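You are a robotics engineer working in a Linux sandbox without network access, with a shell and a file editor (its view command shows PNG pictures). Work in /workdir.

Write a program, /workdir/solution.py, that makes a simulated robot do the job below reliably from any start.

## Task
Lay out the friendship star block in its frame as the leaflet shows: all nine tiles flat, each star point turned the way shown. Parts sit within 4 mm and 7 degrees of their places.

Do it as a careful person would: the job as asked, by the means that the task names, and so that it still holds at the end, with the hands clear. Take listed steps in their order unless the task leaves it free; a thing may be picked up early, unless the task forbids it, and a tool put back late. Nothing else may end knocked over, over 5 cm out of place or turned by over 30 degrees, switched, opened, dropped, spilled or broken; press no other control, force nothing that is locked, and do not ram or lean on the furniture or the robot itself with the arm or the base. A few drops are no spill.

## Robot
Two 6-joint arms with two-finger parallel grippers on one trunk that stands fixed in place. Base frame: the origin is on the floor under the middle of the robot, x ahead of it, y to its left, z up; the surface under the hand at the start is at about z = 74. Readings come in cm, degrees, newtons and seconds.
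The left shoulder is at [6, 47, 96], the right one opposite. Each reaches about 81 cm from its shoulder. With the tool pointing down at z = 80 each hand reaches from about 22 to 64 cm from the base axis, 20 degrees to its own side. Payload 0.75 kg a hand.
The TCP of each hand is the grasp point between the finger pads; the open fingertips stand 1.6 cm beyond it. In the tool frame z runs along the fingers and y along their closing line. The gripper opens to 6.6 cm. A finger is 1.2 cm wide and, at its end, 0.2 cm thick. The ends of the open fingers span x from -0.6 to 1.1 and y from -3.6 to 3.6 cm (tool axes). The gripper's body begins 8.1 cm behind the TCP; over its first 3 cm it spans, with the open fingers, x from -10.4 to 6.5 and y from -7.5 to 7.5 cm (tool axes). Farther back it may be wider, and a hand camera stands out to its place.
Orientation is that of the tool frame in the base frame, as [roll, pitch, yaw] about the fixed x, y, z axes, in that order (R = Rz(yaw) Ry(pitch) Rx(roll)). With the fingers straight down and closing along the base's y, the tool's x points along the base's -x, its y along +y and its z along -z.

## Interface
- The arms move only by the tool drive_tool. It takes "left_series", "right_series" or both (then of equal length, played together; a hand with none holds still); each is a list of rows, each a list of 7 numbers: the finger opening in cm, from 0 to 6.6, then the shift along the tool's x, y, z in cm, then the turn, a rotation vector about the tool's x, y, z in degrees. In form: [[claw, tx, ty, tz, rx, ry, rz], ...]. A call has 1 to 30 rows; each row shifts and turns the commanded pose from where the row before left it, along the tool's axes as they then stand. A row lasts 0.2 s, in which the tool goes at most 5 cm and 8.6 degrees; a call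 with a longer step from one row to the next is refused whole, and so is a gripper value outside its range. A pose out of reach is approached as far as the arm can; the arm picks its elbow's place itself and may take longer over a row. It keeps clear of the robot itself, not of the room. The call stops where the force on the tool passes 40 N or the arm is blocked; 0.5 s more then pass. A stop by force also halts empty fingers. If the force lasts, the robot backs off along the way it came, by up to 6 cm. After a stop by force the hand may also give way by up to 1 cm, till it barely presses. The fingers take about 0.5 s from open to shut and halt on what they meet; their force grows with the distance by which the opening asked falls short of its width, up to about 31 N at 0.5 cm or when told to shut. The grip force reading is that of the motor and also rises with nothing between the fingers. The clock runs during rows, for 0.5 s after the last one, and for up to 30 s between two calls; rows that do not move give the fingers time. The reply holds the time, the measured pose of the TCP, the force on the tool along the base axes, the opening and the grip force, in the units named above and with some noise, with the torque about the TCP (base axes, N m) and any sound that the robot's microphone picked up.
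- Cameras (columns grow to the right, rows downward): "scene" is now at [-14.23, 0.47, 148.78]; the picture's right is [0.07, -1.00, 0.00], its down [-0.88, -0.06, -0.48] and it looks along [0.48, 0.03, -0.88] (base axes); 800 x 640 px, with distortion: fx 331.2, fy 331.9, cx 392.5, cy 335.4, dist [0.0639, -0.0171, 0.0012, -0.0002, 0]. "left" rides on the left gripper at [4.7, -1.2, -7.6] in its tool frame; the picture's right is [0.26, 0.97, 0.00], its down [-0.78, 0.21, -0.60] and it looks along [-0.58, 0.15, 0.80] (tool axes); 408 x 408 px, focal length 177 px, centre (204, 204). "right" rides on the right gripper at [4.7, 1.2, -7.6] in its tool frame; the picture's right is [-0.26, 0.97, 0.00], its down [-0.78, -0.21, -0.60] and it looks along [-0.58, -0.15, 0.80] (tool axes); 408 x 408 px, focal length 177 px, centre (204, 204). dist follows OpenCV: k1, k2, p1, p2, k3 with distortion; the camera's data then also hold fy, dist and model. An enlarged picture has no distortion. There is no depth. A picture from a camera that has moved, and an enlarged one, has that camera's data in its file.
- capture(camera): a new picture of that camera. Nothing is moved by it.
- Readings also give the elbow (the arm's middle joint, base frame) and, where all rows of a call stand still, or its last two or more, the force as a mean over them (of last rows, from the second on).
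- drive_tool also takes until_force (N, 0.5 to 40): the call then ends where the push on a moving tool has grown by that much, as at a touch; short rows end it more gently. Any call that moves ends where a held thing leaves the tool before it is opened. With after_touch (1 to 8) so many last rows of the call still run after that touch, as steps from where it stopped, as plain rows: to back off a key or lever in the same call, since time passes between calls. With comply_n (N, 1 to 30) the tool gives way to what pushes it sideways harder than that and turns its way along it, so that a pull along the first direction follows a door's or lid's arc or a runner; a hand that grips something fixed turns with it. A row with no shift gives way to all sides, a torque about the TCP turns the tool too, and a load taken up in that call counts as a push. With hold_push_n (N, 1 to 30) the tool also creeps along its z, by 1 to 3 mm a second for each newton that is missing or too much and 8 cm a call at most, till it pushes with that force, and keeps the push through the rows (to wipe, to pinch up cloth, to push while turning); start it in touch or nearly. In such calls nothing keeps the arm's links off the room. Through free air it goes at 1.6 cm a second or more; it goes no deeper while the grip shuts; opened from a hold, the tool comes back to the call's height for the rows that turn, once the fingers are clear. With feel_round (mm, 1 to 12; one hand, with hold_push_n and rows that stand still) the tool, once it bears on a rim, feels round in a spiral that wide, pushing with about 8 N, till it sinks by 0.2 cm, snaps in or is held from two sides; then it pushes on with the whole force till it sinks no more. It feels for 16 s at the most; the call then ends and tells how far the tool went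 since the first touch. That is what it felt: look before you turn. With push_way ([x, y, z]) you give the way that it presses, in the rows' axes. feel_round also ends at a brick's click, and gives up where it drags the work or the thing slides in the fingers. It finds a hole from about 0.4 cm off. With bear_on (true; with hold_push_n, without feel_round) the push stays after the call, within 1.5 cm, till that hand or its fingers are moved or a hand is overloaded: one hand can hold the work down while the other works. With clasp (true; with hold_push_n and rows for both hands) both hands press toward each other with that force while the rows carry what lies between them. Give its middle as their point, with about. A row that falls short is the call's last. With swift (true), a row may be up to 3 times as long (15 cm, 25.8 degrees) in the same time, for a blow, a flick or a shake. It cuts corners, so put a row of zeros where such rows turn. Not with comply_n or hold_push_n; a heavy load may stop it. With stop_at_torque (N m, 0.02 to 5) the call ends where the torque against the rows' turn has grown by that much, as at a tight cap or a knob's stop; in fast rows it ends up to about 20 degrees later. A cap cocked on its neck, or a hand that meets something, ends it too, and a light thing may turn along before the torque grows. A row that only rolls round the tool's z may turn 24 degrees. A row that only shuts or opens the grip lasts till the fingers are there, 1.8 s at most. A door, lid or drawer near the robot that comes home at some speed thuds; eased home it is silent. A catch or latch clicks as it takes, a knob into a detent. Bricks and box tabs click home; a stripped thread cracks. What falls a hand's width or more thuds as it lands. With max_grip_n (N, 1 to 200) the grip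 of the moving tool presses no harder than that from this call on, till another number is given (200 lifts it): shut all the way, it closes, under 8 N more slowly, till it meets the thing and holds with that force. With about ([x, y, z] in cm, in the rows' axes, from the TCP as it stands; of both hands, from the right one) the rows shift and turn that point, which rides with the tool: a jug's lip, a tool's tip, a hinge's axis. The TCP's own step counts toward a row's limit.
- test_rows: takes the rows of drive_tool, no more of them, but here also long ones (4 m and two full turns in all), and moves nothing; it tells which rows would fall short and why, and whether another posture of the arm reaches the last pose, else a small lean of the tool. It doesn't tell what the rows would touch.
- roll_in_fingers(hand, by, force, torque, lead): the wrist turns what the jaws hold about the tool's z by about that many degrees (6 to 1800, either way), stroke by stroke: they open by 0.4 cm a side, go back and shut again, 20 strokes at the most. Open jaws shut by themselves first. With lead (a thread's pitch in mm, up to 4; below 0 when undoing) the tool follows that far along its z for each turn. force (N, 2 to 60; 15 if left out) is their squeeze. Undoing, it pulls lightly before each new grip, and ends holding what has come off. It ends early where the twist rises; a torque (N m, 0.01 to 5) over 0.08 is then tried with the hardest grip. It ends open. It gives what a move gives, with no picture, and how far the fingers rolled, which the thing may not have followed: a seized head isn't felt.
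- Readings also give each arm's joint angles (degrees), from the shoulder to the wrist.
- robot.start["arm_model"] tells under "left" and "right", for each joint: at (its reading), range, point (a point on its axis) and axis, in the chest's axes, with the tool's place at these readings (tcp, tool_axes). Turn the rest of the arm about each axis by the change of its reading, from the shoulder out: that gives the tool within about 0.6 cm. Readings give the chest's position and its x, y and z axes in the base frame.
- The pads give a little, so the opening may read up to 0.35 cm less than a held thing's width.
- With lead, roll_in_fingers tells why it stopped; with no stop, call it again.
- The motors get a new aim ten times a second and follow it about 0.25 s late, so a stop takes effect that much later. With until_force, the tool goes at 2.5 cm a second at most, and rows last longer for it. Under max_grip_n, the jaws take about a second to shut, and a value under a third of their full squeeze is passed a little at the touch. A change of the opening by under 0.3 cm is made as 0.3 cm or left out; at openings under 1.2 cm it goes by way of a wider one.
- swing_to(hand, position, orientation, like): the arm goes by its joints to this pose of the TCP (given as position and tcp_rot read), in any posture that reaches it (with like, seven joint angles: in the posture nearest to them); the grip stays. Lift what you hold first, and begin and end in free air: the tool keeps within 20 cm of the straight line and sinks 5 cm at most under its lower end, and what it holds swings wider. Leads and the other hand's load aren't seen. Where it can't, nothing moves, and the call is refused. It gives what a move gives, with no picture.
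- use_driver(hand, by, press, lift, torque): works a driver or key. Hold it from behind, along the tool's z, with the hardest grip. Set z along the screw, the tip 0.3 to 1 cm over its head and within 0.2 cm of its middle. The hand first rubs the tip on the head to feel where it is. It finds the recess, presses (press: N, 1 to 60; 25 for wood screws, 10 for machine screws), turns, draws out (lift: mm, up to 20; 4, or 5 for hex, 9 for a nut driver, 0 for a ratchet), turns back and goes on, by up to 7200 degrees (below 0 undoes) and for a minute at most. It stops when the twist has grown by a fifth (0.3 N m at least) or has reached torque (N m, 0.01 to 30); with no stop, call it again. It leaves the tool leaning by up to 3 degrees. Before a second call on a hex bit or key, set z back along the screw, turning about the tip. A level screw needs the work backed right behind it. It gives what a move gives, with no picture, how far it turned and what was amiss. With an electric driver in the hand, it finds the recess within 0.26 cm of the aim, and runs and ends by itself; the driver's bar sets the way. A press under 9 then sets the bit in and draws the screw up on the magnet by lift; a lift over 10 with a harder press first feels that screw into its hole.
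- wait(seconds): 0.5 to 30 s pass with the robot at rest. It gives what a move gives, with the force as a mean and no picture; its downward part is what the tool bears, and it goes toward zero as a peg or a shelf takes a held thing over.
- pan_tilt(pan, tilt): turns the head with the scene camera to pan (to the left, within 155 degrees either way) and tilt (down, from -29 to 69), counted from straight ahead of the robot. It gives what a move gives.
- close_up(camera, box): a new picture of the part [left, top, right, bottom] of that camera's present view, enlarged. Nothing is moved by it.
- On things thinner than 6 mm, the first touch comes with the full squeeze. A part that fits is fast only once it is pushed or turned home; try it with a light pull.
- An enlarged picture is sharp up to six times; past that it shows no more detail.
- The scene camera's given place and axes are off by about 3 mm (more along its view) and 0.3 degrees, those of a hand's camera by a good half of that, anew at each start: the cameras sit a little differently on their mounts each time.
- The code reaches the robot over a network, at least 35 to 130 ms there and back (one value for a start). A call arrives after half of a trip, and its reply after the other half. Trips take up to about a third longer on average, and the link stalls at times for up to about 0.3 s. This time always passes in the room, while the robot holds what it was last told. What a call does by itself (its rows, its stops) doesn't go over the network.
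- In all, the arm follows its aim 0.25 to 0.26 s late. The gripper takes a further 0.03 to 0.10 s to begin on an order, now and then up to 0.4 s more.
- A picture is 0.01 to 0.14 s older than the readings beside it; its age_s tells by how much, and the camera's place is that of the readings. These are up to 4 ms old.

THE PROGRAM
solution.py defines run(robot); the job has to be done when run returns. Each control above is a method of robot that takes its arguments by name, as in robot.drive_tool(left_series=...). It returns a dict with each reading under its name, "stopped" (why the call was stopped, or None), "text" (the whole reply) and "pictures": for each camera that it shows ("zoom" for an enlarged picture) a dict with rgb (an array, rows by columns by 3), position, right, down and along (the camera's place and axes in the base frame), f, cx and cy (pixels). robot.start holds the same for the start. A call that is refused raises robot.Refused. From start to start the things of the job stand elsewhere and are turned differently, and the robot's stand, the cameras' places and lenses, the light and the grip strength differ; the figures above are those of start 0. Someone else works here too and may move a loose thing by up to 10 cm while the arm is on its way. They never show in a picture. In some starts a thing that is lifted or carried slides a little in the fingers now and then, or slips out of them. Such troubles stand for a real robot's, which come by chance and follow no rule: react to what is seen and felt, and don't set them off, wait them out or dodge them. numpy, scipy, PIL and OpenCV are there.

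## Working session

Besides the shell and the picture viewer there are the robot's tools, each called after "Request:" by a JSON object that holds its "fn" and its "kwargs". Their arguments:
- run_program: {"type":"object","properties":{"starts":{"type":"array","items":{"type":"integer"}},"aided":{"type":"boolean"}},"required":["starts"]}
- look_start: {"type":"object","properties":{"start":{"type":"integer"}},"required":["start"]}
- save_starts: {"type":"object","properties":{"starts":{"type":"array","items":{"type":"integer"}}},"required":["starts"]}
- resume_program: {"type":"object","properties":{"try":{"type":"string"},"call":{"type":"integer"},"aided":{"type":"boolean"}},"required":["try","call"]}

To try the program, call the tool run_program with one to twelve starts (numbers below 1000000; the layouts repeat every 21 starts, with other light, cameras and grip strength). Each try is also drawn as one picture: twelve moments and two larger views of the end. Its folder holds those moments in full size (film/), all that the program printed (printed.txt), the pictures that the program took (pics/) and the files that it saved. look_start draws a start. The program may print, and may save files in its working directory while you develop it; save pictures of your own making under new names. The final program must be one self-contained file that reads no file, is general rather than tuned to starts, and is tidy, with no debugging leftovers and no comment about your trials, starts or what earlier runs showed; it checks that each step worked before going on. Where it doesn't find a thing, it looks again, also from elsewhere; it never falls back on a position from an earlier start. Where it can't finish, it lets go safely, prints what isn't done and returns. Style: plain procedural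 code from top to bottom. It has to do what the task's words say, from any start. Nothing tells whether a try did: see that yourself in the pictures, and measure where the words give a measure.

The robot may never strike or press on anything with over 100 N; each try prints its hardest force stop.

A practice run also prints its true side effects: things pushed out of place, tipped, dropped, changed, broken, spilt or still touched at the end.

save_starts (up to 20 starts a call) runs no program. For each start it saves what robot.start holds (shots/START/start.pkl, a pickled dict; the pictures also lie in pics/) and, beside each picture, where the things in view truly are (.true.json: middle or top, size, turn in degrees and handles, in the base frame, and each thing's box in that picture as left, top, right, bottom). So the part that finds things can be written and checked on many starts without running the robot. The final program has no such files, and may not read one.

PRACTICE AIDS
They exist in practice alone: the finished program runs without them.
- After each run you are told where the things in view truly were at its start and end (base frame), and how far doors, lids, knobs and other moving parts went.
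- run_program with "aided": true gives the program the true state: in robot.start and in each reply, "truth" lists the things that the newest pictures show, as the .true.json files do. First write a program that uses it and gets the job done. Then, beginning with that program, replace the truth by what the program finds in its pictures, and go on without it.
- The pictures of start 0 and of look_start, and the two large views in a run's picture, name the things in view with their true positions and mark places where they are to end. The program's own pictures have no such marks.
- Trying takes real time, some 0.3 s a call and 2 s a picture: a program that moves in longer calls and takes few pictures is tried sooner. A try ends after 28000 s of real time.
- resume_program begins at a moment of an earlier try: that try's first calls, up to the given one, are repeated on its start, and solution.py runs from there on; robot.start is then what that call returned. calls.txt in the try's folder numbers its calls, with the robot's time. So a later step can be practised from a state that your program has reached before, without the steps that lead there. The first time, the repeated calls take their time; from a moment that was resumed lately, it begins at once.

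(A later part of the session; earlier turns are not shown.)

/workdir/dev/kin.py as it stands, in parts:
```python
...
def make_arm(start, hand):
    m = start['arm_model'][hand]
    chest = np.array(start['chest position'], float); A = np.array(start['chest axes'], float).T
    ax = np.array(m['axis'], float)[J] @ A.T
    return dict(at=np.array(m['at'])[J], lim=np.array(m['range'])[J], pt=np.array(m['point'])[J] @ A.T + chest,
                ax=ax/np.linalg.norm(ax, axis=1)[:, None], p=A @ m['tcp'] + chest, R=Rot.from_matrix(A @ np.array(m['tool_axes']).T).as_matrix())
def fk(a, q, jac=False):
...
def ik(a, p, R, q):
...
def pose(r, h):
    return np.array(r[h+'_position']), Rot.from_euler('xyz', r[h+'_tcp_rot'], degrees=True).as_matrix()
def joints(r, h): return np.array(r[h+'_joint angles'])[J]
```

View /workdir/tmp/a.png

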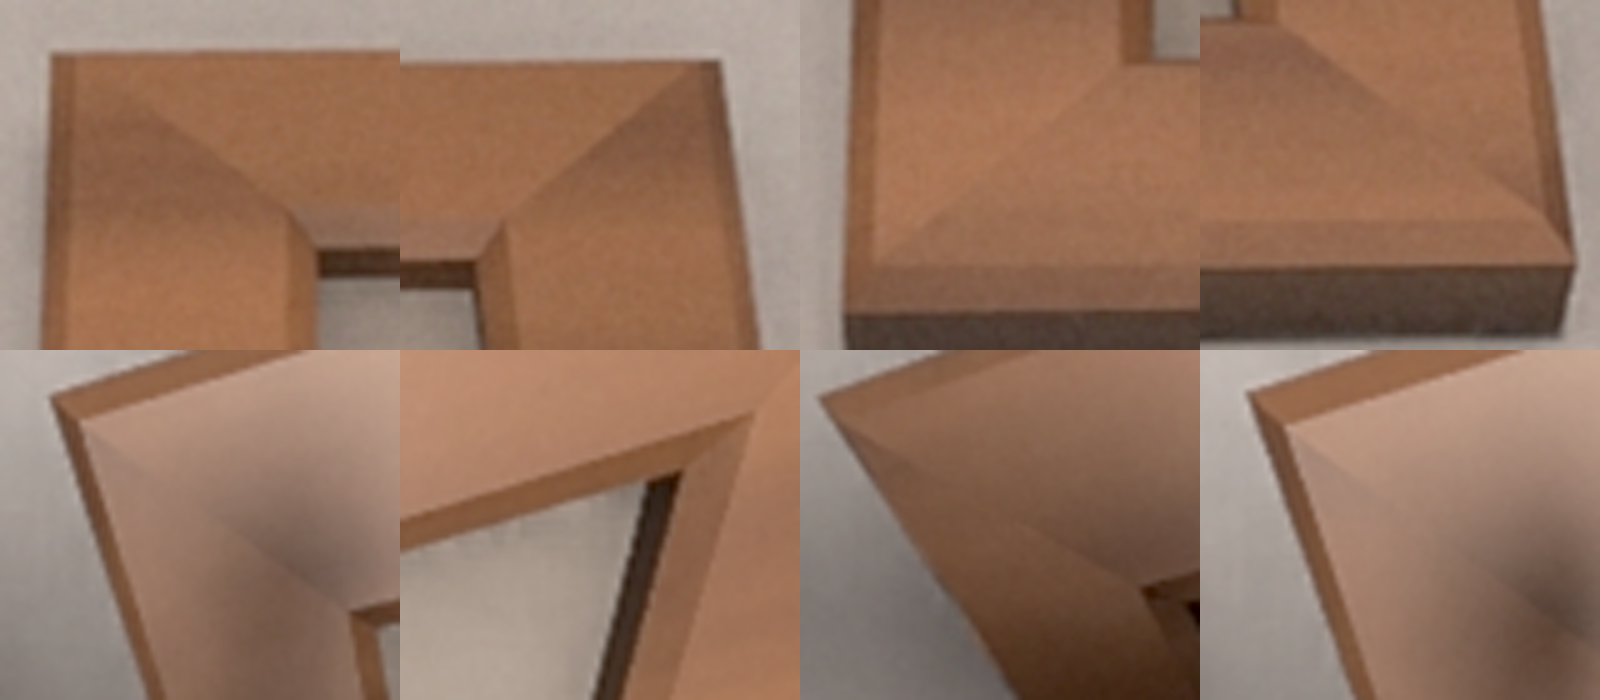

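```bash
cd /workdir; cat > dev/vis0.py <<'EOF'
import numpy as np, cv2
from scipy.spatial.transform import Rotation as Rot
from scipy.ndimage import map_coordinates
def rz(a): return Rot.from_euler('z', a, degrees=True).as_matrix()
def cam(p):
    R=np.array([p['right'],p['down'],p['along']]).T
    return np.array(p['position'],float), Rot.from_matrix(R).as_matrix()
def proj(p,c,R,X):
    d=(X-c)@R
    return np.stack([p['cx']+p['f']*d[...,0]/d[...,2],p['cy']+p['f']*d[...,1]/d[...,2]],-1),d[...,2]
def frame_edges(c,A=10.6,a=7.78,co=.27,ci=.32,H=1.6,fl=.8):
    # c: camera in frame coords (origin on table). returns points, tangents, outward-from-wood dirs
    out=[]
    for k in range(4):
        n=rz(90*k)[:,0]; t=rz(90*k)[:,1]; cn=c@n
        for cand,sg,half in (([(A,0),(A,H-co),(A-co,H)],1,A),([(a,fl),(a,H-ci),(a+ci,H)],-1,a)):
            r,z=max(cand,key=lambda e:sg*(e[0]-cn)/(c[2]-e[1]))
            s=np.arange(-half+1,half-.9,.35)
            out.append((n*r+[0,0,z]+s[:,None]*t,np.tile(t,(len(s),1)),np.tile(n*sg,(len(s),1))))
    return [np.vstack(x) for x in zip(*out)]
def fit(p,fc,fyaw,c,R,radii=(18,12,8,5,3,2,2),geo={}):
    im=cv2.GaussianBlur(p['rgb'].astype(np.float32),(0,0),.7)
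    L=np.log(im+12); ch=L[...,0]-L[...,2]
    dark=cv2.dilate((im.max(2)<42).astype(np.uint8),np.ones((5,5)))
    Rf=rz(fyaw); c0,R0=c.copy(),R.copy()
    for rad in radii:
        X,T,N=frame_edges((c-fc)@Rf,**geo); X=X@Rf.T+fc; T=T@Rf.T; N=N@Rf.T
        u,z=proj(p,c,R,X); t=proj(p,c,R,X+.01*T)[0]-u; t/=np.linalg.norm(t,axis=1)[:,None]
        n=np.stack([-t[:,1],t[:,0]],1); n*=np.sign(((proj(p,c,R,X+.01*N)[0]-u)*n).sum(1))[:,None]
        ok=(z>1)&(u.min(1)>4)&(u[:,0]<im.shape[1]-5)&(u[:,1]<im.shape[0]-5)
        X,u,t,n=X[ok],u[ok],t[ok],n[ok]
        s=np.arange(-rad-1,rad+1.1,.5)
        G=u[:,None,None]+n[:,None,None]*s[None,:,None,None]+t[:,None,None]*np.array([-1.5,0,1.5])[None,None,:,None]
        samp=lambda a:map_coordinates(a,[G[...,1],G[...,0]],order=1,mode='nearest').mean(2)
        g=-np.gradient(samp(ch),axis=1)*2
        if rad<=3:
            g=np.sqrt(sum(np.gradient(samp(np.sqrt(im[...,k])),axis=1)**2 for k in range(3)))*2*.1*(g>0.005)
        i=g[:,1:-1].argmax(1)+1; r=np.arange(len(i)); a,b,d=g[r,i-1],g[r,i],g[r,i+1]
        off=s[i]+.25*(a-d)/np.minimum(a-2*b+d,-1e-9); 
        ok=(b>0.03)&(b>=a)&(b>=d)
        hit=u+n*np.clip(off,-rad,rad)[:,None]
        ok&=dark[np.clip(hit[:,1],0,407).astype(int),np.clip(hit[:,0],0,407).astype(int)]==0
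        X,n,hit=X[ok],n[ok],hit[ok]
        for it in range(6):
            f=lambda x:((proj(p,c+x[:3],Rot.from_rotvec(x[3:],degrees=True).as_matrix()@R,X)[0]-hit)*n).sum(1)
            e=f(np.zeros(6)); Jm=np.array([(f(np.eye(6)[k]*1e-3)-e)/1e-3 for k in range(6)]).T
            w=1/(1+(e/(rad*.25))**2)**2
            x=-np.linalg.solve(Jm.T@(Jm*w[:,None])+np.eye(6)*.3,Jm.T@(w*e))
            c=c+x[:3]; R=Rot.from_rotvec(x[3:],degrees=True).as_matrix()@R
    return c,R,hit,e
EOF
cat > dev/t1.py <<'EOF'
import sys; sys.path.insert(0,'/workdir/dev')
from vis0 import *; from kin import pose
import pickle
np.set_printoptions(precision=2,suppress=True,linewidth=170)
for st in (1,3,9):
    L=pickle.load(open(f'/workdir/runs/005_start{st}/log.pkl','rb'))
    f=[t for t in L[0][3]['truth'] if 'frame' in t['name']][0]
    fc=np.array(f['centre'])-[0,0,.8]; ims=[]; last=None
    for tag,h,cmd,r in L:
        if tag in('a','over','low'): rd=r
        if tag!='pic': continue
        p=r['pictures'][h]; c0,R0=cam(p); pm,Rm=pose(rd,h)
        c,R,hit,e=fit(p,fc,f['yaw'],c0,R0)
        dR=R@R0.T; tcp=c+dR@(pm-c0)
        rv=Rot.from_matrix(dR).as_rotvec(degrees=True)
        print(st,cmd[0],'dp',tcp-pm,'dR',rv,'tool',Rm.T@rv,(abs(e)<.7).sum(),len(e),np.median(abs(e)).round(2))
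        im=p['rgb'][...,::-1].copy()
        for x,ee in zip(hit,e): cv2.circle(im,(int(round(x[0])),int(round(x[1]))),1,(0,255,0) if abs(ee)<.7 else (0,0,255),-1)
        ims.append(im)
    cv2.imwrite(f'/workdir/tmp/f{st}.png',np.vstack([np.hstack([ims[i] for i in k]) for k in ((0,1,2,12),(13,14,18,20))]))
EOF
python3 dev/t1.py
```

```text
1 [42.8 -8.2 90.8] dp [-0.13  0.61  0.05] dR [ 1.5  -0.8  -3.52] tool [-1.56 -0.74  3.51] 301 301 0.13
1 [42.8 -8.2 84.8] dp [-0.06  0.67  0.08] dR [ 1.43 -0.59 -3.57] tool [-1.47 -0.55  3.57] 211 239 0.1
1 [42.8 -8.2 80.8] dp [-0.06  0.71  0.05] dR [ 1.37 -0.68 -3.51] tool [-1.41 -0.66  3.5 ] 134 167 0.13
1 [42.8 -8.2 84.8] dp [-0.05  0.66  0.06] dR [ 1.29 -0.71 -3.59] tool [-1.42 -0.58  3.56] 176 197 0.08
1 [ 42.8 -11.2  84.8] dp [-0.02  0.66  0.03] dR [ 1.26 -0.82 -3.6 ] tool [-1.36 -0.73  3.58] 159 172 0.14
1 [42.8 -8.2 84.8] dp [-0.05  0.66  0.06] dR [ 1.39 -0.63 -3.58] tool [-1.46 -0.57  3.57] 218 253 0.1
1 [42.8 -5.2 84.8] dp [-0.08  0.66  0.11] dR [ 1.45 -0.52 -3.58] tool [-1.51 -0.46  3.56] 254 277 0.1
1 [42.8 -8.2 84.8] dp [-0.02  0.68  0.08] dR [ 1.31 -0.64 -3.59] tool [-1.42 -0.54  3.57] 195 224 0.08
1 [39.8 -8.2 84.8] dp [-0.06  0.67  0.09] dR [ 1.41 -0.61 -3.63] tool [-1.5  -0.52  3.61] 225 259 0.09
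1 [42.8 -8.2 84.8] dp [-0.07  0.68  0.07] dR [ 1.37 -0.58 -3.61] tool [-1.44 -0.51  3.59] 220 252 0.09
1 [45.8 -8.2 84.8] dp [-0.05  0.69  0.06] dR [ 1.25 -0.65 -3.51] tool [-1.32 -0.58  3.5 ] 174 206 0.12
1 [42.8 -8.2 84.8] dp [-0.01  0.68  0.1 ] dR [ 1.32 -0.67 -3.56] tool [-1.42 -0.58  3.54] 184 209 0.09
1 [42.8 -8.2 84.8] dp [-0.22  0.55  0.06] dR [ 1.8  -0.5  -3.62] tool [-1.08 -1.62  3.59] 202 235 0.1
1 [42.8 -8.2 84.8] dp [-0.33  0.4   0.07] dR [ 1.86 -0.32 -3.58] tool [ 0.18 -1.95  3.54] 213 248 0.11
1 [42.8 -8.2 84.8] dp [-0.29  0.16  0.04] dR [ 1.7   0.2  -3.48] tool [ 1.04 -1.52  3.42] 177 201 0.15
1 [42.8 -8.2 84.8] dp [-0.33  0.37  0.06] dR [ 1.85 -0.28 -3.6 ] tool [ 0.19 -1.95  3.55] 220 258 0.11
1 [42.8 -8.2 84.8] dp [-0.02  0.68  0.07] dR [ 1.35 -0.68 -3.58] tool [-1.44 -0.58  3.56] 184 207 0.08
1 [42.8 -8.2 84.8] dp [0.11 0.61 0.04] dR [ 0.62 -0.66 -3.43] tool [-0.89  0.11  3.43] 125 131 0.11
1 [42.8 -8.2 84.8] dp [0.25 0.32 0.04] dR [ 0.98 -0.25 -3.43] tool [-0.17  1.06  3.41] 96 101 0.11
1 [42.8 -8.2 84.8] dp [-0.06  0.68  0.05] dR [ 1.23 -0.61 -3.66] tool [-1.34 -0.48  3.64] 193 221 0.08
1 [ 33.8 -17.2  84.8] dp [-0.23  0.37  0.18] dR [ 1.61 -0.21 -3.72] tool [-1.22 -1.17  3.69] 173 254 0.18
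1 [42.8 -8.2 84.8] dp [-0.05  0.67  0.07] dR [ 1.37 -0.56 -3.57] tool [-1.42 -0.52  3.56] 223 258 0.08
1 [ 39.97 -13.37  80.8 ] dp [0.12 0.7  0.08] dR [ 0.44 -0.35 -3.66] tool [-0.57 -0.15  3.66] 111 122 0.08
1 [ 39.97 -13.37  77.5 ] dp [ 0.07  0.64 -0.  ] dR [ 1.12 -0.48 -3.59] tool [-1.21 -0.21  3.59] 86 92 0.08
1 [ 39.97 -13.37  77.5 ] dp [ 0.07  0.54 -0.01] dR [ 1.32 -0.54 -3.5 ] tool [-1.42 -0.23  3.49] 63 74 0.06
1 [ 31.97 -13.37  77.5 ] dp [-2.39 -2.83  2.44] dR [ 2.4   5.09 -2.75] tool [-1.35  5.5   2.68] 43 59 0.07
3 [44.8 -7.5 90.8] dp [-0.3  0.5  0.2] dR [ 0.67 -1.83  1.78] tool [-0.64 -1.86 -1.75] 303 303 0.06
3 [44.8 -7.5 84.8] dp [-0.27  0.51  0.17] dR [ 0.85 -1.76  1.86] tool [-0.84 -1.78 -1.85] 259 259 0.12
3 [44.8 -7.5 80.8] dp [-0.24  0.53  0.18] dR [ 0.74 -1.76  1.92] tool [-0.72 -1.78 -1.91] 189 192 0.1
3 [44.8 -7.5 84.8] dp [-0.25  0.52  0.17] dR [ 0.66 -1.71  1.88] tool [-0.59 -1.78 -1.84] 209 211 0.08
3 [ 44.8 -10.5  84.8] dp [-0.2   0.5   0.17] dR [ 0.7  -1.89  1.86] tool [-0.66 -1.93 -1.83] 174 174 0.05
3 [44.8 -7.5 84.8] dp [-0.28  0.49  0.16] dR [ 0.77 -1.75  1.86] tool [-0.74 -1.78 -1.84] 244 245 0.09
3 [44.8 -4.5 84.8] dp [-0.3   0.52  0.18] dR [ 0.78 -1.65  1.8 ] tool [-0.75 -1.69 -1.78] 256 256 0.08
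3 [44.8 -7.5 84.8] dp [-0.25  0.54  0.2 ] dR [ 0.75 -1.76  1.88] tool [-0.7  -1.81 -1.85] 230 232 0.08
3 [41.8 -7.5 84.8] dp [-0.27  0.57  0.2 ] dR [ 0.72 -1.64  1.88] tool [-0.67 -1.7  -1.85] 256 256 0.08
3 [44.8 -7.5 84.8] dp [-0.28  0.52  0.16] dR [ 0.75 -1.73  1.85] tool [-0.72 -1.76 -1.83] 244 244 0.08
3 [47.8 -7.5 84.8] dp [-0.33  0.39  0.14] dR [ 0.94 -1.9   1.78] tool [-0.92 -1.93 -1.76] 207 207 0.12
3 [44.8 -7.5 84.8] dp [-0.24  0.53  0.21] dR [ 0.78 -1.74  1.88] tool [-0.72 -1.79 -1.85] 226 226 0.08
3 [44.8 -7.5 84.8] dp [-0.24  0.3   0.12] dR [ 1.32 -1.74  1.79] tool [ 0.35 -2.16 -1.78] 243 245 0.1
3 [44.8 -7.5 84.8] dp [-0.13  0.23  0.18] dR [ 1.28 -1.7   1.84] tool [ 1.75 -1.23 -1.82] 240 243 0.07
3 [44.8 -7.5 84.8] dp [0.01 0.26 0.17] dR [ 1.22 -1.47  1.84] tool [ 1.9   0.24 -1.83] 224 232 0.15
3 [44.8 -7.5 84.8] dp [-0.12  0.28  0.17] dR [ 1.36 -1.8   1.83] tool [ 1.85 -1.31 -1.81] 252 254 0.08
3 [44.8 -7.5 84.8] dp [-0.26  0.52  0.18] dR [ 0.72 -1.7   1.87] tool [-0.65 -1.77 -1.83] 224 226 0.08
3 [44.8 -7.5 84.8] dp [-0.16  0.66  0.16] dR [ 0.44 -1.64  1.93] tool [-1.46 -0.93 -1.9 ] 169 169 0.11
3 [44.8 -7.5 84.8] dp [-0.04  0.6   0.13] dR [ 0.67 -1.5   1.9 ] tool [-1.55  0.61 -1.88] 83 85 0.08
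3 [44.8 -7.5 84.8] dp [-0.25  0.53  0.19] dR [ 0.79 -1.75  1.88] tool [-0.76 -1.79 -1.85] 238 240 0.1
3 [ 35.8 -16.5  84.8] dp [-0.26  0.34  0.3 ] dR [ 0.89 -1.54  2.02] tool [ 0.34 -1.77 -2.  ] 271 281 0.15
3 [44.8 -7.5 84.8] dp [-0.24  0.51  0.17] dR [ 0.77 -1.74  1.88] tool [-0.72 -1.78 -1.87] 250 252 0.1
3 [ 43.96 -13.77  80.8 ] dp [-0.18  0.52  0.14] dR [ 0.31 -1.8   2.01] tool [-0.23 -1.86 -1.97] 127 127 0.07
3 [ 43.96 -13.77  77.5 ] dp [-0.16  0.53  0.16] dR [ 0.39 -1.85  2.02] tool [-0.35 -1.87 -2.  ] 127 127 0.08
3 [ 43.96 -13.77  77.5 ] dp [-0.21  0.32  0.1 ] dR [ 0.44 -1.96  2.09] tool [-0.39 -1.98 -2.08] 82 82 0.07
3 [ 35.96 -13.77  77.5 ] dp [-1.41  3.4   2.67] dR [-0.63  3.26  2.83] tool [ 0.62  3.25 -2.85] 46 52 0.05
9 [40.3 -4.6 90.8] dp [ 0.07  0.25 -0.25] dR [-1.72 -2.37 -0.12] tool [ 1.73 -2.35  0.18] 274 274 0.06
9 [40.3 -4.6 84.8] dp [ 0.12  0.26 -0.23] dR [-1.67 -2.2   0.26] tool [ 1.69 -2.2  -0.23] 216 216 0.09
9 [40.3 -4.6 80.8] dp [ 0.14  0.21 -0.28] dR [-1.49 -2.16  0.5 ] tool [ 1.51 -2.16 -0.47] 159 160 0.11
9 [40.3 -4.6 84.8] dp [ 0.13  0.21 -0.26] dR [-1.61 -2.21  0.38] tool [ 1.63 -2.22 -0.25] 187 187 0.11
9 [40.3 -7.6 84.8] dp [ 0.14  0.22 -0.27] dR [-1.55 -2.27  0.46] tool [ 1.55 -2.28 -0.37] 157 157 0.07
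9 [40.3 -4.6 84.8] dp [ 0.13  0.21 -0.27] dR [-1.57 -2.22  0.3 ] tool [ 1.59 -2.22 -0.24] 212 212 0.08
9 [40.3 -1.6 84.8] dp [ 0.09  0.21 -0.29] dR [-1.52 -2.31  0.05] tool [ 1.54 -2.29  0.01] 221 221 0.09
9 [40.3 -4.6 84.8] dp [ 0.17  0.24 -0.24] dR [-1.62 -2.25  0.34] tool [ 1.62 -2.27 -0.23] 199 199 0.09
9 [37.3 -4.6 84.8] dp [ 0.16  0.3  -0.25] dR [-1.65 -2.12  0.44] tool [ 1.67 -2.13 -0.33] 231 235 0.09
9 [40.3 -4.6 84.8] dp [ 0.12  0.23 -0.23] dR [-1.62 -2.23  0.31] tool [ 1.61 -2.25 -0.24] 211 212 0.08
9 [43.3 -4.6 84.8] dp [ 0.09  0.18 -0.26] dR [-1.67 -2.26  0.13] tool [ 1.65 -2.28 -0.06] 151 151 0.09
9 [40.3 -4.6 84.8] dp [ 0.16  0.23 -0.24] dR [-1.58 -2.22  0.36] tool [ 1.6  -2.22 -0.25] 194 195 0.1
9 [40.3 -4.6 84.8] dp [ 0.12  0.21 -0.29] dR [-1.14 -2.06  0.14] tool [ 2.26 -0.66 -0.04] 208 209 0.09
9 [40.3 -4.6 84.8] dp [ 0.04  0.18 -0.26] dR [-1.27 -2.    0.25] tool [ 2.01  1.27 -0.16] 228 228 0.07
9 [40.3 -4.6 84.8] dp [-0.    0.18 -0.26] dR [-1.44 -1.9   0.27] tool [ 0.34  2.37 -0.18] 207 209 0.16
9 [40.3 -4.6 84.8] dp [ 0.04  0.2  -0.29] dR [-1.26 -2.03  0.31] tool [ 2.02  1.29 -0.21] 241 243 0.08
9 [40.3 -4.6 84.8] dp [ 0.12  0.21 -0.27] dR [-1.7  -2.15  0.37] tool [ 1.72 -2.15 -0.26] 206 206 0.1
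9 [40.3 -4.6 84.8] dp [ 0.05  0.08 -0.33] dR [-1.69 -2.5   0.39] tool [-0.55 -2.98 -0.25] 105 107 0.08
9 [40.3 -4.6 84.8] dp [ 0.14  0.07 -0.26] dR [-1.74 -2.08  0.21] tool [-2.06 -1.77 -0.11] 82 82 0.08
9 [40.3 -4.6 84.8] dp [ 0.14  0.22 -0.28] dR [-1.6 -2.2  0.3] tool [ 1.6  -2.21 -0.19] 196 196 0.09
9 [ 31.3 -13.6  84.8] dp [ 0.13  0.28 -0.15] dR [-1.21 -1.79  0.91] tool [ 2.09 -0.63 -0.84] 242 246 0.09
9 [40.3 -4.6 84.8] dp [ 0.13  0.23 -0.27] dR [-1.64 -2.18  0.33] tool [ 1.67 -2.17 -0.27] 216 217 0.09
9 [ 39.62 -10.93  80.8 ] dp [ 0.14  0.21 -0.29] dR [-1.67 -2.03  0.84] tool [ 1.76 -2.   -0.72] 126 126 0.05
9 [ 39.62 -10.93  77.5 ] dp [ 0.16  0.22 -0.3 ] dR [-1.55 -1.95  0.95] tool [ 1.63 -1.9  -0.91] 119 119 0.06
9 [ 39.62 -10.93  77.5 ] dp [ 0.09  0.35 -0.34] dR [-1.59 -2.07  0.54] tool [ 1.67 -2.02 -0.5 ] 62 62 0.05
9 [ 31.62 -10.93  77.5 ] dp [-1.22 -0.38  2.23] dR [-3.41  2.53  0.6 ] tool [ 3.33  2.64 -0.59] 30 33 0.07
```

View /workdir/tmp/f1.png

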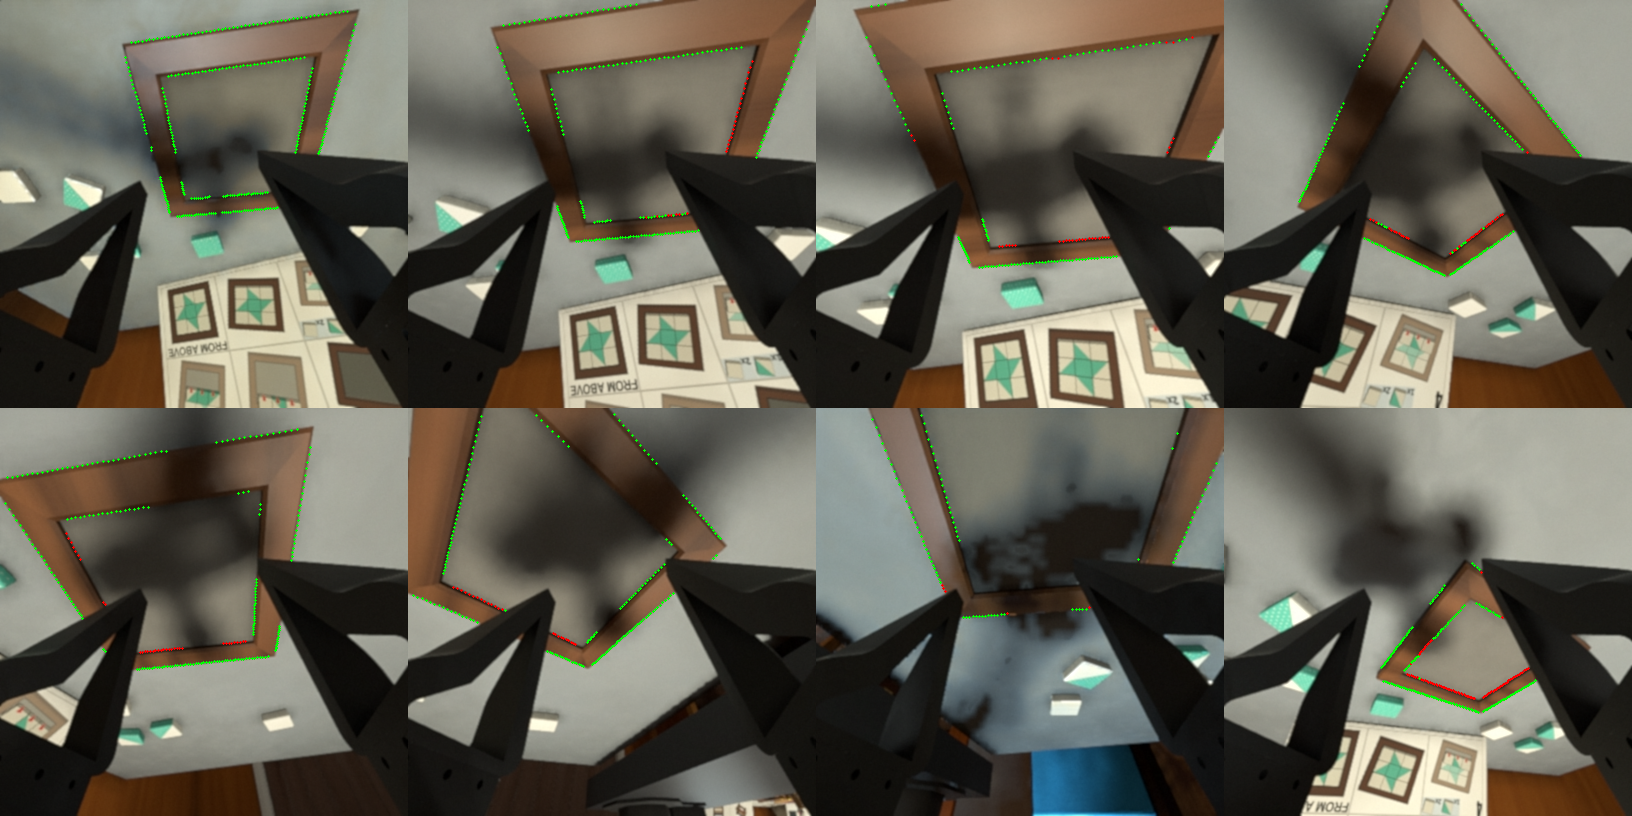

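```bash
cd /workdir; cat dev/kin.py > solution.py; cat >> solution.py <<'EOF'
import pickle
np.set_printoptions(precision=2,suppress=True,linewidth=170)
LOG = []
def down(yaw): return Rot.from_euler('z', yaw, degrees=True).as_matrix() @ np.diag([-1, 1, -1.])
def read(a, r):
    q = joints(r, a['hand']); p, R, Jm = fk(a, q, True); Jp = Jm[:3]*np.pi/180
    a['q'] = q + np.linalg.solve(Jp.T@Jp/.005**2+np.eye(6)/.03**2, Jp.T@(np.array(r[a['hand']+'_position'])-p)/.005**2)
    a['w'] = r[a['hand']+'_grip_width']; a['r'] = r
def send(robot, a, qs, w, **k):
    rows = []; p, R = fk(a, a['c']); c = a['c']
    for q in qs:
        p1, R1 = fk(a, q)
        n = int(max(1, np.ceil(np.linalg.norm(p1-p)/4), np.ceil(Rot.from_matrix(R.T@R1).magnitude()/np.radians(7.5))))
        for i in range(1, n+1):
            p1, R1 = fk(a, c+(q-c)*i/n)
            rows.append([float(x) for x in (w, *(R.T@(p1-p)), *Rot.from_matrix(R.T@R1).as_rotvec(degrees=True))]); p, R = p1, R1
        c = q
    q0 = a['q']
    for i in range(0, len(rows), 30): r = robot.drive_tool(**{a['hand']+'_series': rows[i:i+30]}, **k)
    c0 = a['c']; a['c'] = np.array(c); read(a, r)
    LOG.append(('move', c0, a['c'], q0, a['q'], r['time_s']))
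    return r
def run(robot):
    a = make_arm(robot.start, 'right'); a['hand'] = 'right'
    robot.swing_to(hand='left', position=[30, 55, 100], orientation=[180, 0, 180])
    r = robot.swing_to(hand='right', position=[42, -12, 86], orientation=[180, 0, 180]); read(a, r)
    a['c'] = ik(a, np.array([42, -12, 86.]), down(0), a['q'])
    mid = np.array([0, -1.05, -.4, 0, -.12, 0])
    base = a['c'].copy()
    for j in range(6):
        print('joint', j)
        c = a['q']+mid; send(robot, a, [c], 6.6)
        for step, n in ((.15, 9), (-.15, 14), (.5, 4), (-.5, 5)):
            out = []
            for i in range(n):
                c = a['c'].copy(); c[j] += step*(2 if j == 5 else 1); q0 = a['q']; send(robot, a, [c], 6.6)
                out.append(f"{a['q'][j]-q0[j]:+.2f}/{c[j]-a['q'][j]:+.2f}" + ('*' if np.abs(np.delete(a['q']-q0, j)).max() > .12 else ''))
            print('  ', step, ' '.join(out))
    pickle.dump(LOG, open('log.pkl', 'wb'))
EOF
cat > dev/t2.py <<'EOF'
import json, numpy as np
# reach margin of leaning grasps, wrist-centre test with the shoulder limit
def margin(p,yaw,s,lean,mis,off):
    best=-99
    for k in range(4):
        for m in (-mis,0,mis):
            a=np.radians(yaw+90*k+m); u=np.array([np.cos(a),np.sin(a)]); t=np.radians(lean)
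            w=np.array(p[:2])-off*u-21.6*np.sin(t)*u-[6,47*s]; z=74.9+21.6*np.cos(t)-96
            e=np.radians(90-11.3-68); reach=30.58*np.cos(e)+np.sqrt(900-(30.58*np.sin(e)-z)**2)
            best=max(best,reach-np.hypot(*w))
    return best
for i in range(20):
    for th in json.load(open(f'/workdir/shots/{i}/pics/000_scene.true.json'))['things']:
        if 'tile' not in th['name']: continue
        m=lambda *a:round(max(margin(th['centre'],th['yaw'],s,*a) for s in (1,-1)),1)
        if m(20,0,0)<1: print(i,th['centre'][:2],th['yaw'],[m(l,0,0) for l in (25,35,45)],[m(l,0,1.2) for l in (25,35,45)],[m(l,15,1.2) for l in (25,35,45)])
EOF
python3 dev/t2.py
```

```text
0 [67.3, 28.6] -65.0 [np.float64(1.7), np.float64(3.3), np.float64(4.2)] [np.float64(2.5), np.float64(4.0), np.float64(4.9)] [np.float64(4.2), np.float64(6.4), np.float64(7.9)]
1 [65.2, 10.9] -113.0 [np.float64(-1.2), np.float64(1.5), np.float64(3.5)] [np.float64(0.0), np.float64(2.7), np.float64(4.7)] [np.float64(0.1), np.float64(2.8), np.float64(4.7)]
1 [70.5, 23.9] -18.0 [np.float64(-0.2), np.float64(2.5), np.float64(4.5)] [np.float64(1.0), np.float64(3.7), np.float64(5.7)] [np.float64(1.0), np.float64(3.7), np.float64(5.7)]
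1 [62.6, -14.3] 88.0 [np.float64(1.3), np.float64(3.4), np.float64(4.7)] [np.float64(2.3), np.float64(4.3), np.float64(5.6)] [np.float64(3.6), np.float64(6.1), np.float64(7.9)]
2 [64.1, -11.1] 154.0 [np.float64(-1.6), np.float64(0.4), np.float64(1.8)] [np.float64(-0.6), np.float64(1.4), np.float64(2.7)] [np.float64(0.7), np.float64(3.2), np.float64(5.0)]
2 [64.0, 16.4] 47.0 [np.float64(2.4), np.float64(4.9), np.float64(6.8)] [np.float64(3.5), np.float64(6.1), np.float64(7.9)] [np.float64(3.9), np.float64(6.7), np.float64(8.7)]
5 [68.1, -22.3] 1.0 [np.float64(0.8), np.float64(3.2), np.float64(4.9)] [np.float64(1.9), np.float64(4.3), np.float64(6.0)] [np.float64(2.6), np.float64(5.3), np.float64(7.3)]
7 [63.1, 6.5] 130.0 [np.float64(-2.0), np.float64(0.5), np.float64(2.4)] [np.float64(-0.9), np.float64(1.7), np.float64(3.5)] [np.float64(-0.5), np.float64(2.2), np.float64(4.2)]
7 [72.2, -34.4] 95.0 [np.float64(0.9), np.float64(3.6), np.float64(5.5)] [np.float64(2.0), np.float64(4.8), np.float64(6.7)] [np.float64(2.0), np.float64(4.8), np.float64(6.7)]
7 [61.9, -11.0] 121.0 [np.float64(1.8), np.float64(4.5), np.float64(6.5)] [np.float64(3.0), np.float64(5.7), np.float64(7.7)] [np.float64(3.0), np.float64(5.7), np.float64(7.7)]
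9 [70.5, 23.0] -56.0 [np.float64(-2.5), np.float64(-0.5), np.float64(0.7)] [np.float64(-1.5), np.float64(0.3), np.float64(1.5)] [np.float64(-0.1), np.float64(2.3), np.float64(4.0)]
9 [61.7, -1.0] -139.0 [np.float64(-3.9), np.float64(-1.2), np.float64(0.8)] [np.float64(-2.7), np.float64(-0.0), np.float64(2.0)] [np.float64(-2.7), np.float64(-0.0), np.float64(2.0)]
12 [57.8, 5.5] 37.0 [np.float64(1.6), np.float64(4.2), np.float64(6.0)] [np.float64(2.7), np.float64(5.3), np.float64(7.2)] [np.float64(3.1), np.float64(5.9), np.float64(7.9)]
13 [65.7, -19.6] 0.0 [np.float64(1.7), np.float64(4.0), np.float64(5.6)] [np.float64(2.7), np.float64(5.0), np.float64(6.6)] [np.float64(3.6), np.float64(6.3), np.float64(8.2)]
14 [61.0, 8.7] 57.0 [np.float64(1.3), np.float64(4.0), np.float64(6.0)] [np.float64(2.5), np.float64(5.2), np.float64(7.2)] [np.float64(2.5), np.float64(5.2), np.float64(7.2)]
15 [67.5, 12.3] 103.0 [np.float64(-5.0), np.float64(-3.4), np.float64(-2.5)] [np.float64(-4.2), np.float64(-2.6), np.float64(-1.7)] [np.float64(-2.5), np.float64(-0.2), np.float64(1.2)]
16 [71.1, 24.6] -71.0 [np.float64(-2.7), np.float64(-0.9), np.float64(0.2)] [np.float64(-1.9), np.float64(-0.1), np.float64(1.0)] [np.float64(-0.3), np.float64(2.1), np.float64(3.7)]
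17 [67.3, 10.5] 14.0 [np.float64(-6.0), np.float64(-4.5), np.float64(-3.7)] [np.float64(-5.3), np.float64(-3.8), np.float64(-3.0)] [np.float64(-3.4), np.float64(-1.3), np.float64(0.1)]
19 [66.8, 15.9] -39.0 [np.float64(-0.2), np.float64(2.4), np.float64(4.3)] [np.float64(0.9), np.float64(3.6), np.float64(5.5)] [np.float64(1.2), np.float64(3.9), np.float64(5.9)]
19 [64.2, 7.3] -121.0 [np.float64(-2.2), np.float64(0.6), np.float64(2.5)] [np.float64(-1.0), np.float64(1.8), np.float64(3.7)] [np.float64(-1.0), np.float64(1.8), np.float64(3.7)]
```

Request:
{"fn": "run_program", "kwargs": {"starts": [1,3]}}

```text
start 1: the program ran to its end; ended at 169 s after 200 calls; force stops 0; side effects: none; picture: runs/006_start1/film.png
truly, at the start (base frame, cm): block frame middle [45.8, -5.2, 74.8], turned 78.0 degrees; corner tile middle [65.2, 10.9, 74.8], turned -113.0 degrees; star point tile middle [46.1, -28.6, 74.8], turned 47.0 degrees; corner tile middle [41.3, -37.5, 74.8], turned 74.0 degrees; star point tile middle [70.5, 23.9, 74.8], turned -18.0 degrees; centre tile middle [62.6, -14.3, 74.8], turned 88.0 degrees; star point tile middle [58.0, -29.3, 74.8], turned -106.0 degrees; corner tile middle [60.3, -37.0, 74.8], turned -99.0 degrees; star point tile middle [61.3, 23.1, 74.8], turned 89.0 degrees; corner tile middle [39.3, 28.0, 74.8], turned 97.0 degrees
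truly, at the end (base frame, cm): block frame middle [45.8, -5.2, 74.8], turned 78.0 degrees; corner tile middle [65.2, 10.9, 74.8], turned -113.0 degrees; star point tile middle [46.1, -28.6, 74.8], turned 47.0 degrees; corner tile middle [41.3, -37.5, 74.8], turned 74.0 degrees; star point tile middle [70.5, 23.9, 74.8], turned -18.0 degrees; centre tile middle [62.6, -14.3, 74.8], turned 88.0 degrees; star point tile middle [58.0, -29.3, 74.8], turned -106.0 degrees; corner tile middle [60.3, -37.0, 74.8], turned -99.0 degrees; star point tile middle [61.3, 23.1, 74.8], turned 89.0 degrees; corner tile middle [39.3, 28.0, 74.8], turned 97.0 degrees; star block leaflet middle [81.4, -8.7, 87.3], turned -86.0 degrees
3 +0.37/+0.21*
   -0.15 -0.00/+0.06 +0.00/-0.09 +0.01/-0.25 -0.01/-0.39 -0.20/-0.34* -0.15/-0.34 -0.21/-0.28* -0.18/-0.26 -0.01/-0.40 -0.22/-0.32 -0.11/-0.36 -0.09/-0.42* -0.11/-0.46 -0.25/-0.36
   0.5 -0.01/+0.15 +0.24/+0.40 +0.73/+0.17* +0.32/+0.36*
   -0.5 +0.01/-0.15 -0.33/-0.31* -0.40/-0.42* -0.58/-0.34 -0.46/-0.38*
joint 1
   0.15 -0.01/-0.92* -0.00/-0.76 +0.05/-0.66* +0.02/-0.53* +0.04/-0.42 +0.01/-0.28 +0.07/-0.20* +0.56/-0.61* +0.20/-0.66
   -0.15 +0.02/-0.83 +0.01/-0.99 +0.00/-1.14 +0.00/-1.30 -0.01/-1.44* -0.00/-1.59* -0.09/-1.65* -0.02/-1.78 +0.00/-1.93* +0.00/-2.08* -0.32/-1.91* -0.03/-2.03* -0.04/-2.14* -0.41/-1.88*
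   0.5 -0.01/-1.37* +0.03/-0.91 +0.25/-0.66 +0.42/-0.58
   -0.5 +0.02/-1.10* -0.02/-1.58* -0.17/-1.90* -0.39/-2.01* -0.42/-2.09*
joint 2
   0.15 +0.02/-0.27* -0.01/-0.11* -0.00/+0.04 +0.40/-0.21* +0.20/-0.26* +0.02/-0.13 +0.04/-0.02 +0.41/-0.28* +0.09/-0.22*
   -0.15 +0.03/-0.39* -0.01/-0.53* +0.01/-0.69 -0.18/-0.66* -0.10/-0.70 -0.15/-0.71 -0.36/-0.49* -0.05/-0.59 -0.15/-0.59* -0.01/-0.73 -0.01/-0.87* -0.65/-0.37* -0.02/-0.50 -0.03/-0.62*
   0.5 +0.12/-0.25* +0.21/+0.04* +0.78/-0.24 +0.12/+0.14*
   -0.5 +0.01/-0.37 -0.25/-0.62* -0.03/-1.09* -0.61/-0.98 -0.42/-1.06
joint 3
   0.15 +0.00/+0.05 +0.11/+0.09* -0.00/+0.24 +0.38/+0.01 +0.10/+0.06 +0.00/+0.21 +0.41/-0.05 +0.00/+0.10 +0.00/+0.25
   -0.15 +0.00/+0.10 +0.00/-0.05 -0.10/-0.10 +0.00/-0.25 -0.00/-0.40 -0.50/-0.05* -0.00/-0.20 -0.40/+0.05* -0.00/-0.10 +0.00/-0.25 -0.19/-0.20 -0.30/-0.05* -0.09/-0.11 -0.00/-0.26
   0.5 +0.00/+0.24 +0.50/+0.24 +0.41/+0.33 +0.70/+0.14
   -0.5 -0.00/-0.36 -0.70/-0.16 -0.59/-0.07* -0.40/-0.17* -0.80/+0.13
joint 4
   0.15 -0.09/+0.05 -0.01/+0.20 +0.01/+0.34 +0.18/+0.32 +0.02/+0.45 +0.88/-0.28 +0.04/-0.17 +0.00/-0.02 -0.21/+0.34
   -0.15 +0.01/+0.17 +0.00/+0.02 +0.00/-0.13 -0.13/-0.14 -0.00/-0.29 -0.60/+0.16* +0.00/+0.01 -0.21/+0.07 -0.08/+0.00 +0.00/-0.15 -0.19/-0.11 -0.01/-0.25 -0.18/-0.22 -0.59/+0.22
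   0.5 +0.23/+0.49 +0.68/+0.31 +0.86/-0.05 +0.07/+0.37
   -0.5 -0.16/+0.03 -0.09/-0.38 -1.13/+0.26 -0.20/-0.05 -0.51/-0.04*
joint 5
   0.15 -0.00/+0.30 +0.20/+0.40* +0.40/+0.30 +0.40/+0.20 +0.40/+0.10 +0.10/+0.30 +0.20/+0.40* +0.40/+0.30 +0.10/+0.50*
   -0.15 -0.00/+0.20 +0.00/-0.10 -0.00/-0.40 +0.00/-0.70 -0.40/-0.60 +0.00/-0.90 -0.80/-0.40* +0.00/-0.70* -0.60/-0.40 -0.00/-0.70 -0.50/-0.50 +0.00/-0.80 -0.60/-0.50 +0.00/-0.80
   0.5 +0.00/+0.20* +0.80/+0.40* +0.80/+0.60* +1.20/+0.40*
   -0.5 -0.00/-0.60 -1.30/-0.30* -0.60/-0.70 -1.10/-0.60 -1.30/-0.30

start 3: the program ran to its end; ended at 166 s after 200 calls; force stops 0; side effects: none; picture: runs/006_start3/film.png
truly, at the start (base frame, cm): block frame middle [47.8, -4.5, 74.8], turned -89.0 degrees; corner tile middle [49.0, 14.6, 74.8], turned 80.0 degrees; star point tile middle [37.3, -25.0, 74.8], turned -168.0 degrees; corner tile middle [34.3, -36.0, 74.8], turned -66.0 degrees; star point tile middle [55.5, 23.1, 74.8], turned -4.0 degrees; centre tile middle [28.7, 25.3, 74.8], turned 99.0 degrees; star point tile middle [52.9, -34.0, 74.8], turned -1.0 degrees; corner tile middle [60.7, -28.0, 74.8], turned 48.0 degrees; star point tile middle [39.4, 21.6, 74.8], turned 0.0 degrees; corner tile middle [65.1, 27.9, 74.8], turned -19.0 degrees
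truly, at the end (base frame, cm): block frame middle [47.8, -4.5, 74.8], turned -89.0 degrees; corner tile middle [49.0, 14.6, 74.8], turned 80.0 degrees; star point tile middle [37.3, -25.0, 74.8], turned -168.0 degrees; corner tile middle [34.3, -36.0, 74.8], turned -66.0 degrees; star point tile middle [55.5, 23.1, 74.8], turned -4.0 degrees; centre tile middle [28.7, 25.3, 74.8], turned 99.0 degrees; star point tile middle [52.9, -34.0, 74.8], turned -1.0 degrees; corner tile middle [60.7, -28.0, 74.8], turned 48.0 degrees; star point tile middle [39.4, 21.6, 74.8], turned 0.0 degrees; corner tile middle [65.1, 27.9, 74.8], turned -19.0 degrees; star block leaflet middle [82.9, -3.5, 87.3], turned -90.0 degrees
5 +0.06/+0.26 +0.01/+0.10 +0.00/-0.05* -0.01/-0.19 -0.01/-0.33 -0.16/-0.32* -0.02/-0.45* -0.17/-0.43* -0.22/-0.36 -0.09/-0.42* -0.16/-0.41 -0.22/-0.34* -0.14/-0.34 -0.03/-0.46
   0.5 -0.04/+0.08* +0.18/+0.40* +0.55/+0.35* +0.52/+0.33
   -0.5 +0.08/-0.25 -0.57/-0.18* -0.31/-0.36* -0.64/-0.23* -0.49/-0.24*
joint 1
   0.15 -0.01/-0.90* +0.01/-0.76 -0.05/-0.56* +0.03/-0.44 +0.04/-0.33* +0.16/-0.34* +0.13/-0.32* +0.05/-0.22 +0.43/-0.50*
   -0.15 +0.04/-0.69 +0.03/-0.87* +0.00/-1.02* +0.00/-1.17* -0.00/-1.32* -0.02/-1.45* +0.00/-1.61* -0.01/-1.74 -0.00/-1.89 -0.02/-2.01 -0.06/-2.10* -0.15/-2.10* -0.04/-2.21* -0.16/-2.20
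   0.5 -0.12/-1.58* -0.00/-1.08* +0.00/-0.58 +0.34/-0.42
   -0.5 +0.02/-0.94* -0.01/-1.44* -0.03/-1.91* -0.47/-1.93 -0.19/-2.24*
joint 2
   0.15 +0.02/-0.24 +0.16/-0.25 +0.21/-0.32* -0.02/-0.15 -0.00/+0.00 +0.45/-0.30* +0.31/-0.46* +0.00/-0.31 +0.03/-0.18*
   -0.15 -0.01/-0.32* -0.03/-0.44* -0.01/-0.58* +0.00/-0.73 -0.01/-0.88 -0.26/-0.77* -0.21/-0.71* -0.01/-0.85* -0.02/-0.98 -0.25/-0.88* -0.35/-0.69* -0.26/-0.57* -0.32/-0.40 -0.06/-0.49
   0.5 +0.03/-0.01* +0.40/+0.09 +0.84/-0.25* +0.47/-0.22
   -0.5 +0.03/-0.75* -0.62/-0.63* -0.20/-0.92* -0.30/-1.12 -0.38/-1.24
joint 3
   0.15 +0.07/+0.10* +0.00/+0.25 -0.00/+0.40 +0.31/+0.23 +0.31/+0.08 +0.00/+0.22 +0.00/+0.37 +0.39/+0.13 +0.09/+0.19*
   -0.15 +0.00/+0.03 -0.00/-0.11 +0.00/-0.26 -0.20/-0.21* +0.00/-0.36 -0.69/+0.17* +0.00/+0.02 +0.00/-0.13 +0.00/-0.28 -0.60/+0.18 +0.00/+0.03 +0.00/-0.12 +0.00/-0.27 +0.00/-0.42
   0.5 -0.00/+0.08 +0.40/+0.18 +0.30/+0.37 +0.60/+0.27
   -0.5 -0.19/-0.04* -0.30/-0.24 -0.61/-0.13 -0.19/-0.43* -0.70/-0.23*
joint 4
   0.15 -0.02/+0.04 -0.04/+0.23 +0.04/+0.33 -0.00/+0.49 +0.06/+0.58* +0.17/+0.56 +0.36/+0.36 +0.00/+0.51 +0.40/+0.26
   -0.15 +0.19/-0.08 +0.03/-0.26 -0.01/-0.40 -1.09/+0.54 +0.11/+0.28 -0.00/+0.14 +0.09/-0.10 -0.00/-0.25 -0.01/-0.39 -0.79/+0.25 +0.00/+0.10 -0.01/-0.04 -0.01/-0.18 -0.11/-0.22
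   0.5 +0.04/+0.23* +0.56/+0.18 +0.43/+0.25 +0.16/+0.58
   -0.5 +0.22/-0.13 +0.02/-0.65 -0.88/-0.27 -0.61/-0.16* -0.49/-0.17*
joint 5
   0.15 +0.00/+0.30 +0.20/+0.40* +0.60/+0.10* +0.40/+0.00* +0.00/+0.30 +0.30/+0.30* +0.30/+0.30* +0.30/+0.30* +0.30/+0.30*
   -0.15 -0.00/+0.00 +0.00/-0.30 -0.00/-0.60 -0.60/-0.30* -0.10/-0.50* +0.00/-0.80 -0.70/-0.40* -0.00/-0.70* -0.60/-0.40* -0.30/-0.40* -0.00/-0.70* -0.80/-0.20* -0.10/-0.40* -0.30/-0.40*
   0.5 +0.50/+0.10* +0.80/+0.30* +1.00/+0.30 +1.20/+0.10*
   -0.5 -0.20/-0.70* -1.30/-0.40* -0.50/-0.90* -1.30/-0.60 -0.80/-0.80*
```

```bash
cd /workdir; python3 - <<'EOF'
s=open('solution.py').read()
s=s[:s.index('    mid = np.array')]
open('dev/base1.py','w').write(s)
s+='''
    rng = np.random.default_rng(0)
    def line(p, R, step):
        p0, _ = fk(a, a['c']); n = int(np.ceil(np.linalg.norm(p-p0)/step)); q = a['c']; out = []
        for i in range(1, n+1):
            q = ik(a, p0+(p-p0)*i/n, R, q); out.append(q)
        return out
    P = np.array([43, -14, 82.]); R = down(0)
    def report(tag, E, Q):
        E = np.array(E); print(tag, 'mean', E.mean(0), 'std', E.std(0), 'lag', np.mean(Q, 0), 'std', np.std(Q, 0))
    for step, h in ((2, 4), (.7, 3), (.3, 3), (.3, 1.2), (1.2, 1.2)):
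        E = []; Q = []
        for k in range(7):
            p = P+rng.uniform(-.7, .7, 3)
            send(robot, a, line(p+[-2, -2, 7], R, 4), 6.6)
            send(robot, a, line(p+[0, 0, h+2], R, 2)+[ik(a, p+[0, 0, h], R, a['c'])], 6.6)
            send(robot, a, line(p, R, step), 6.6)
            E.append(fk(a, a['q'])[0]-p); Q.append(a['c']-a['q'])
        report(f'descend {step} {h}', E, Q)
    half = np.array([.4, .8, .5, .3, .35, .5])
    for name, per, n, top in (('d1', 1, 12, 4), ('d1b', 1, 24, 4), ('d2', 2, 12, 2.2), ('d2b', 2, 7, 2.2), ('d3', 3, 9, 1.8)):
        E = []; Q = []
        for k in range(7):
            p = P+rng.uniform(-.7, .7, 3); c = ik(a, p, R, a['c']); qs = []
            for i in range(n):
                qs += [c+half*(-1)**i*(top-(top-.6)*i/(n-1))]*per
            send(robot, a, qs+[c], 6.6)
            E.append(fk(a, a['q'])[0]-p); Q.append(a['c']-a['q'])
        report(name, E, Q)
'''
open('solution.py','w').write(s)
EOF
```

```text
(no output)
```

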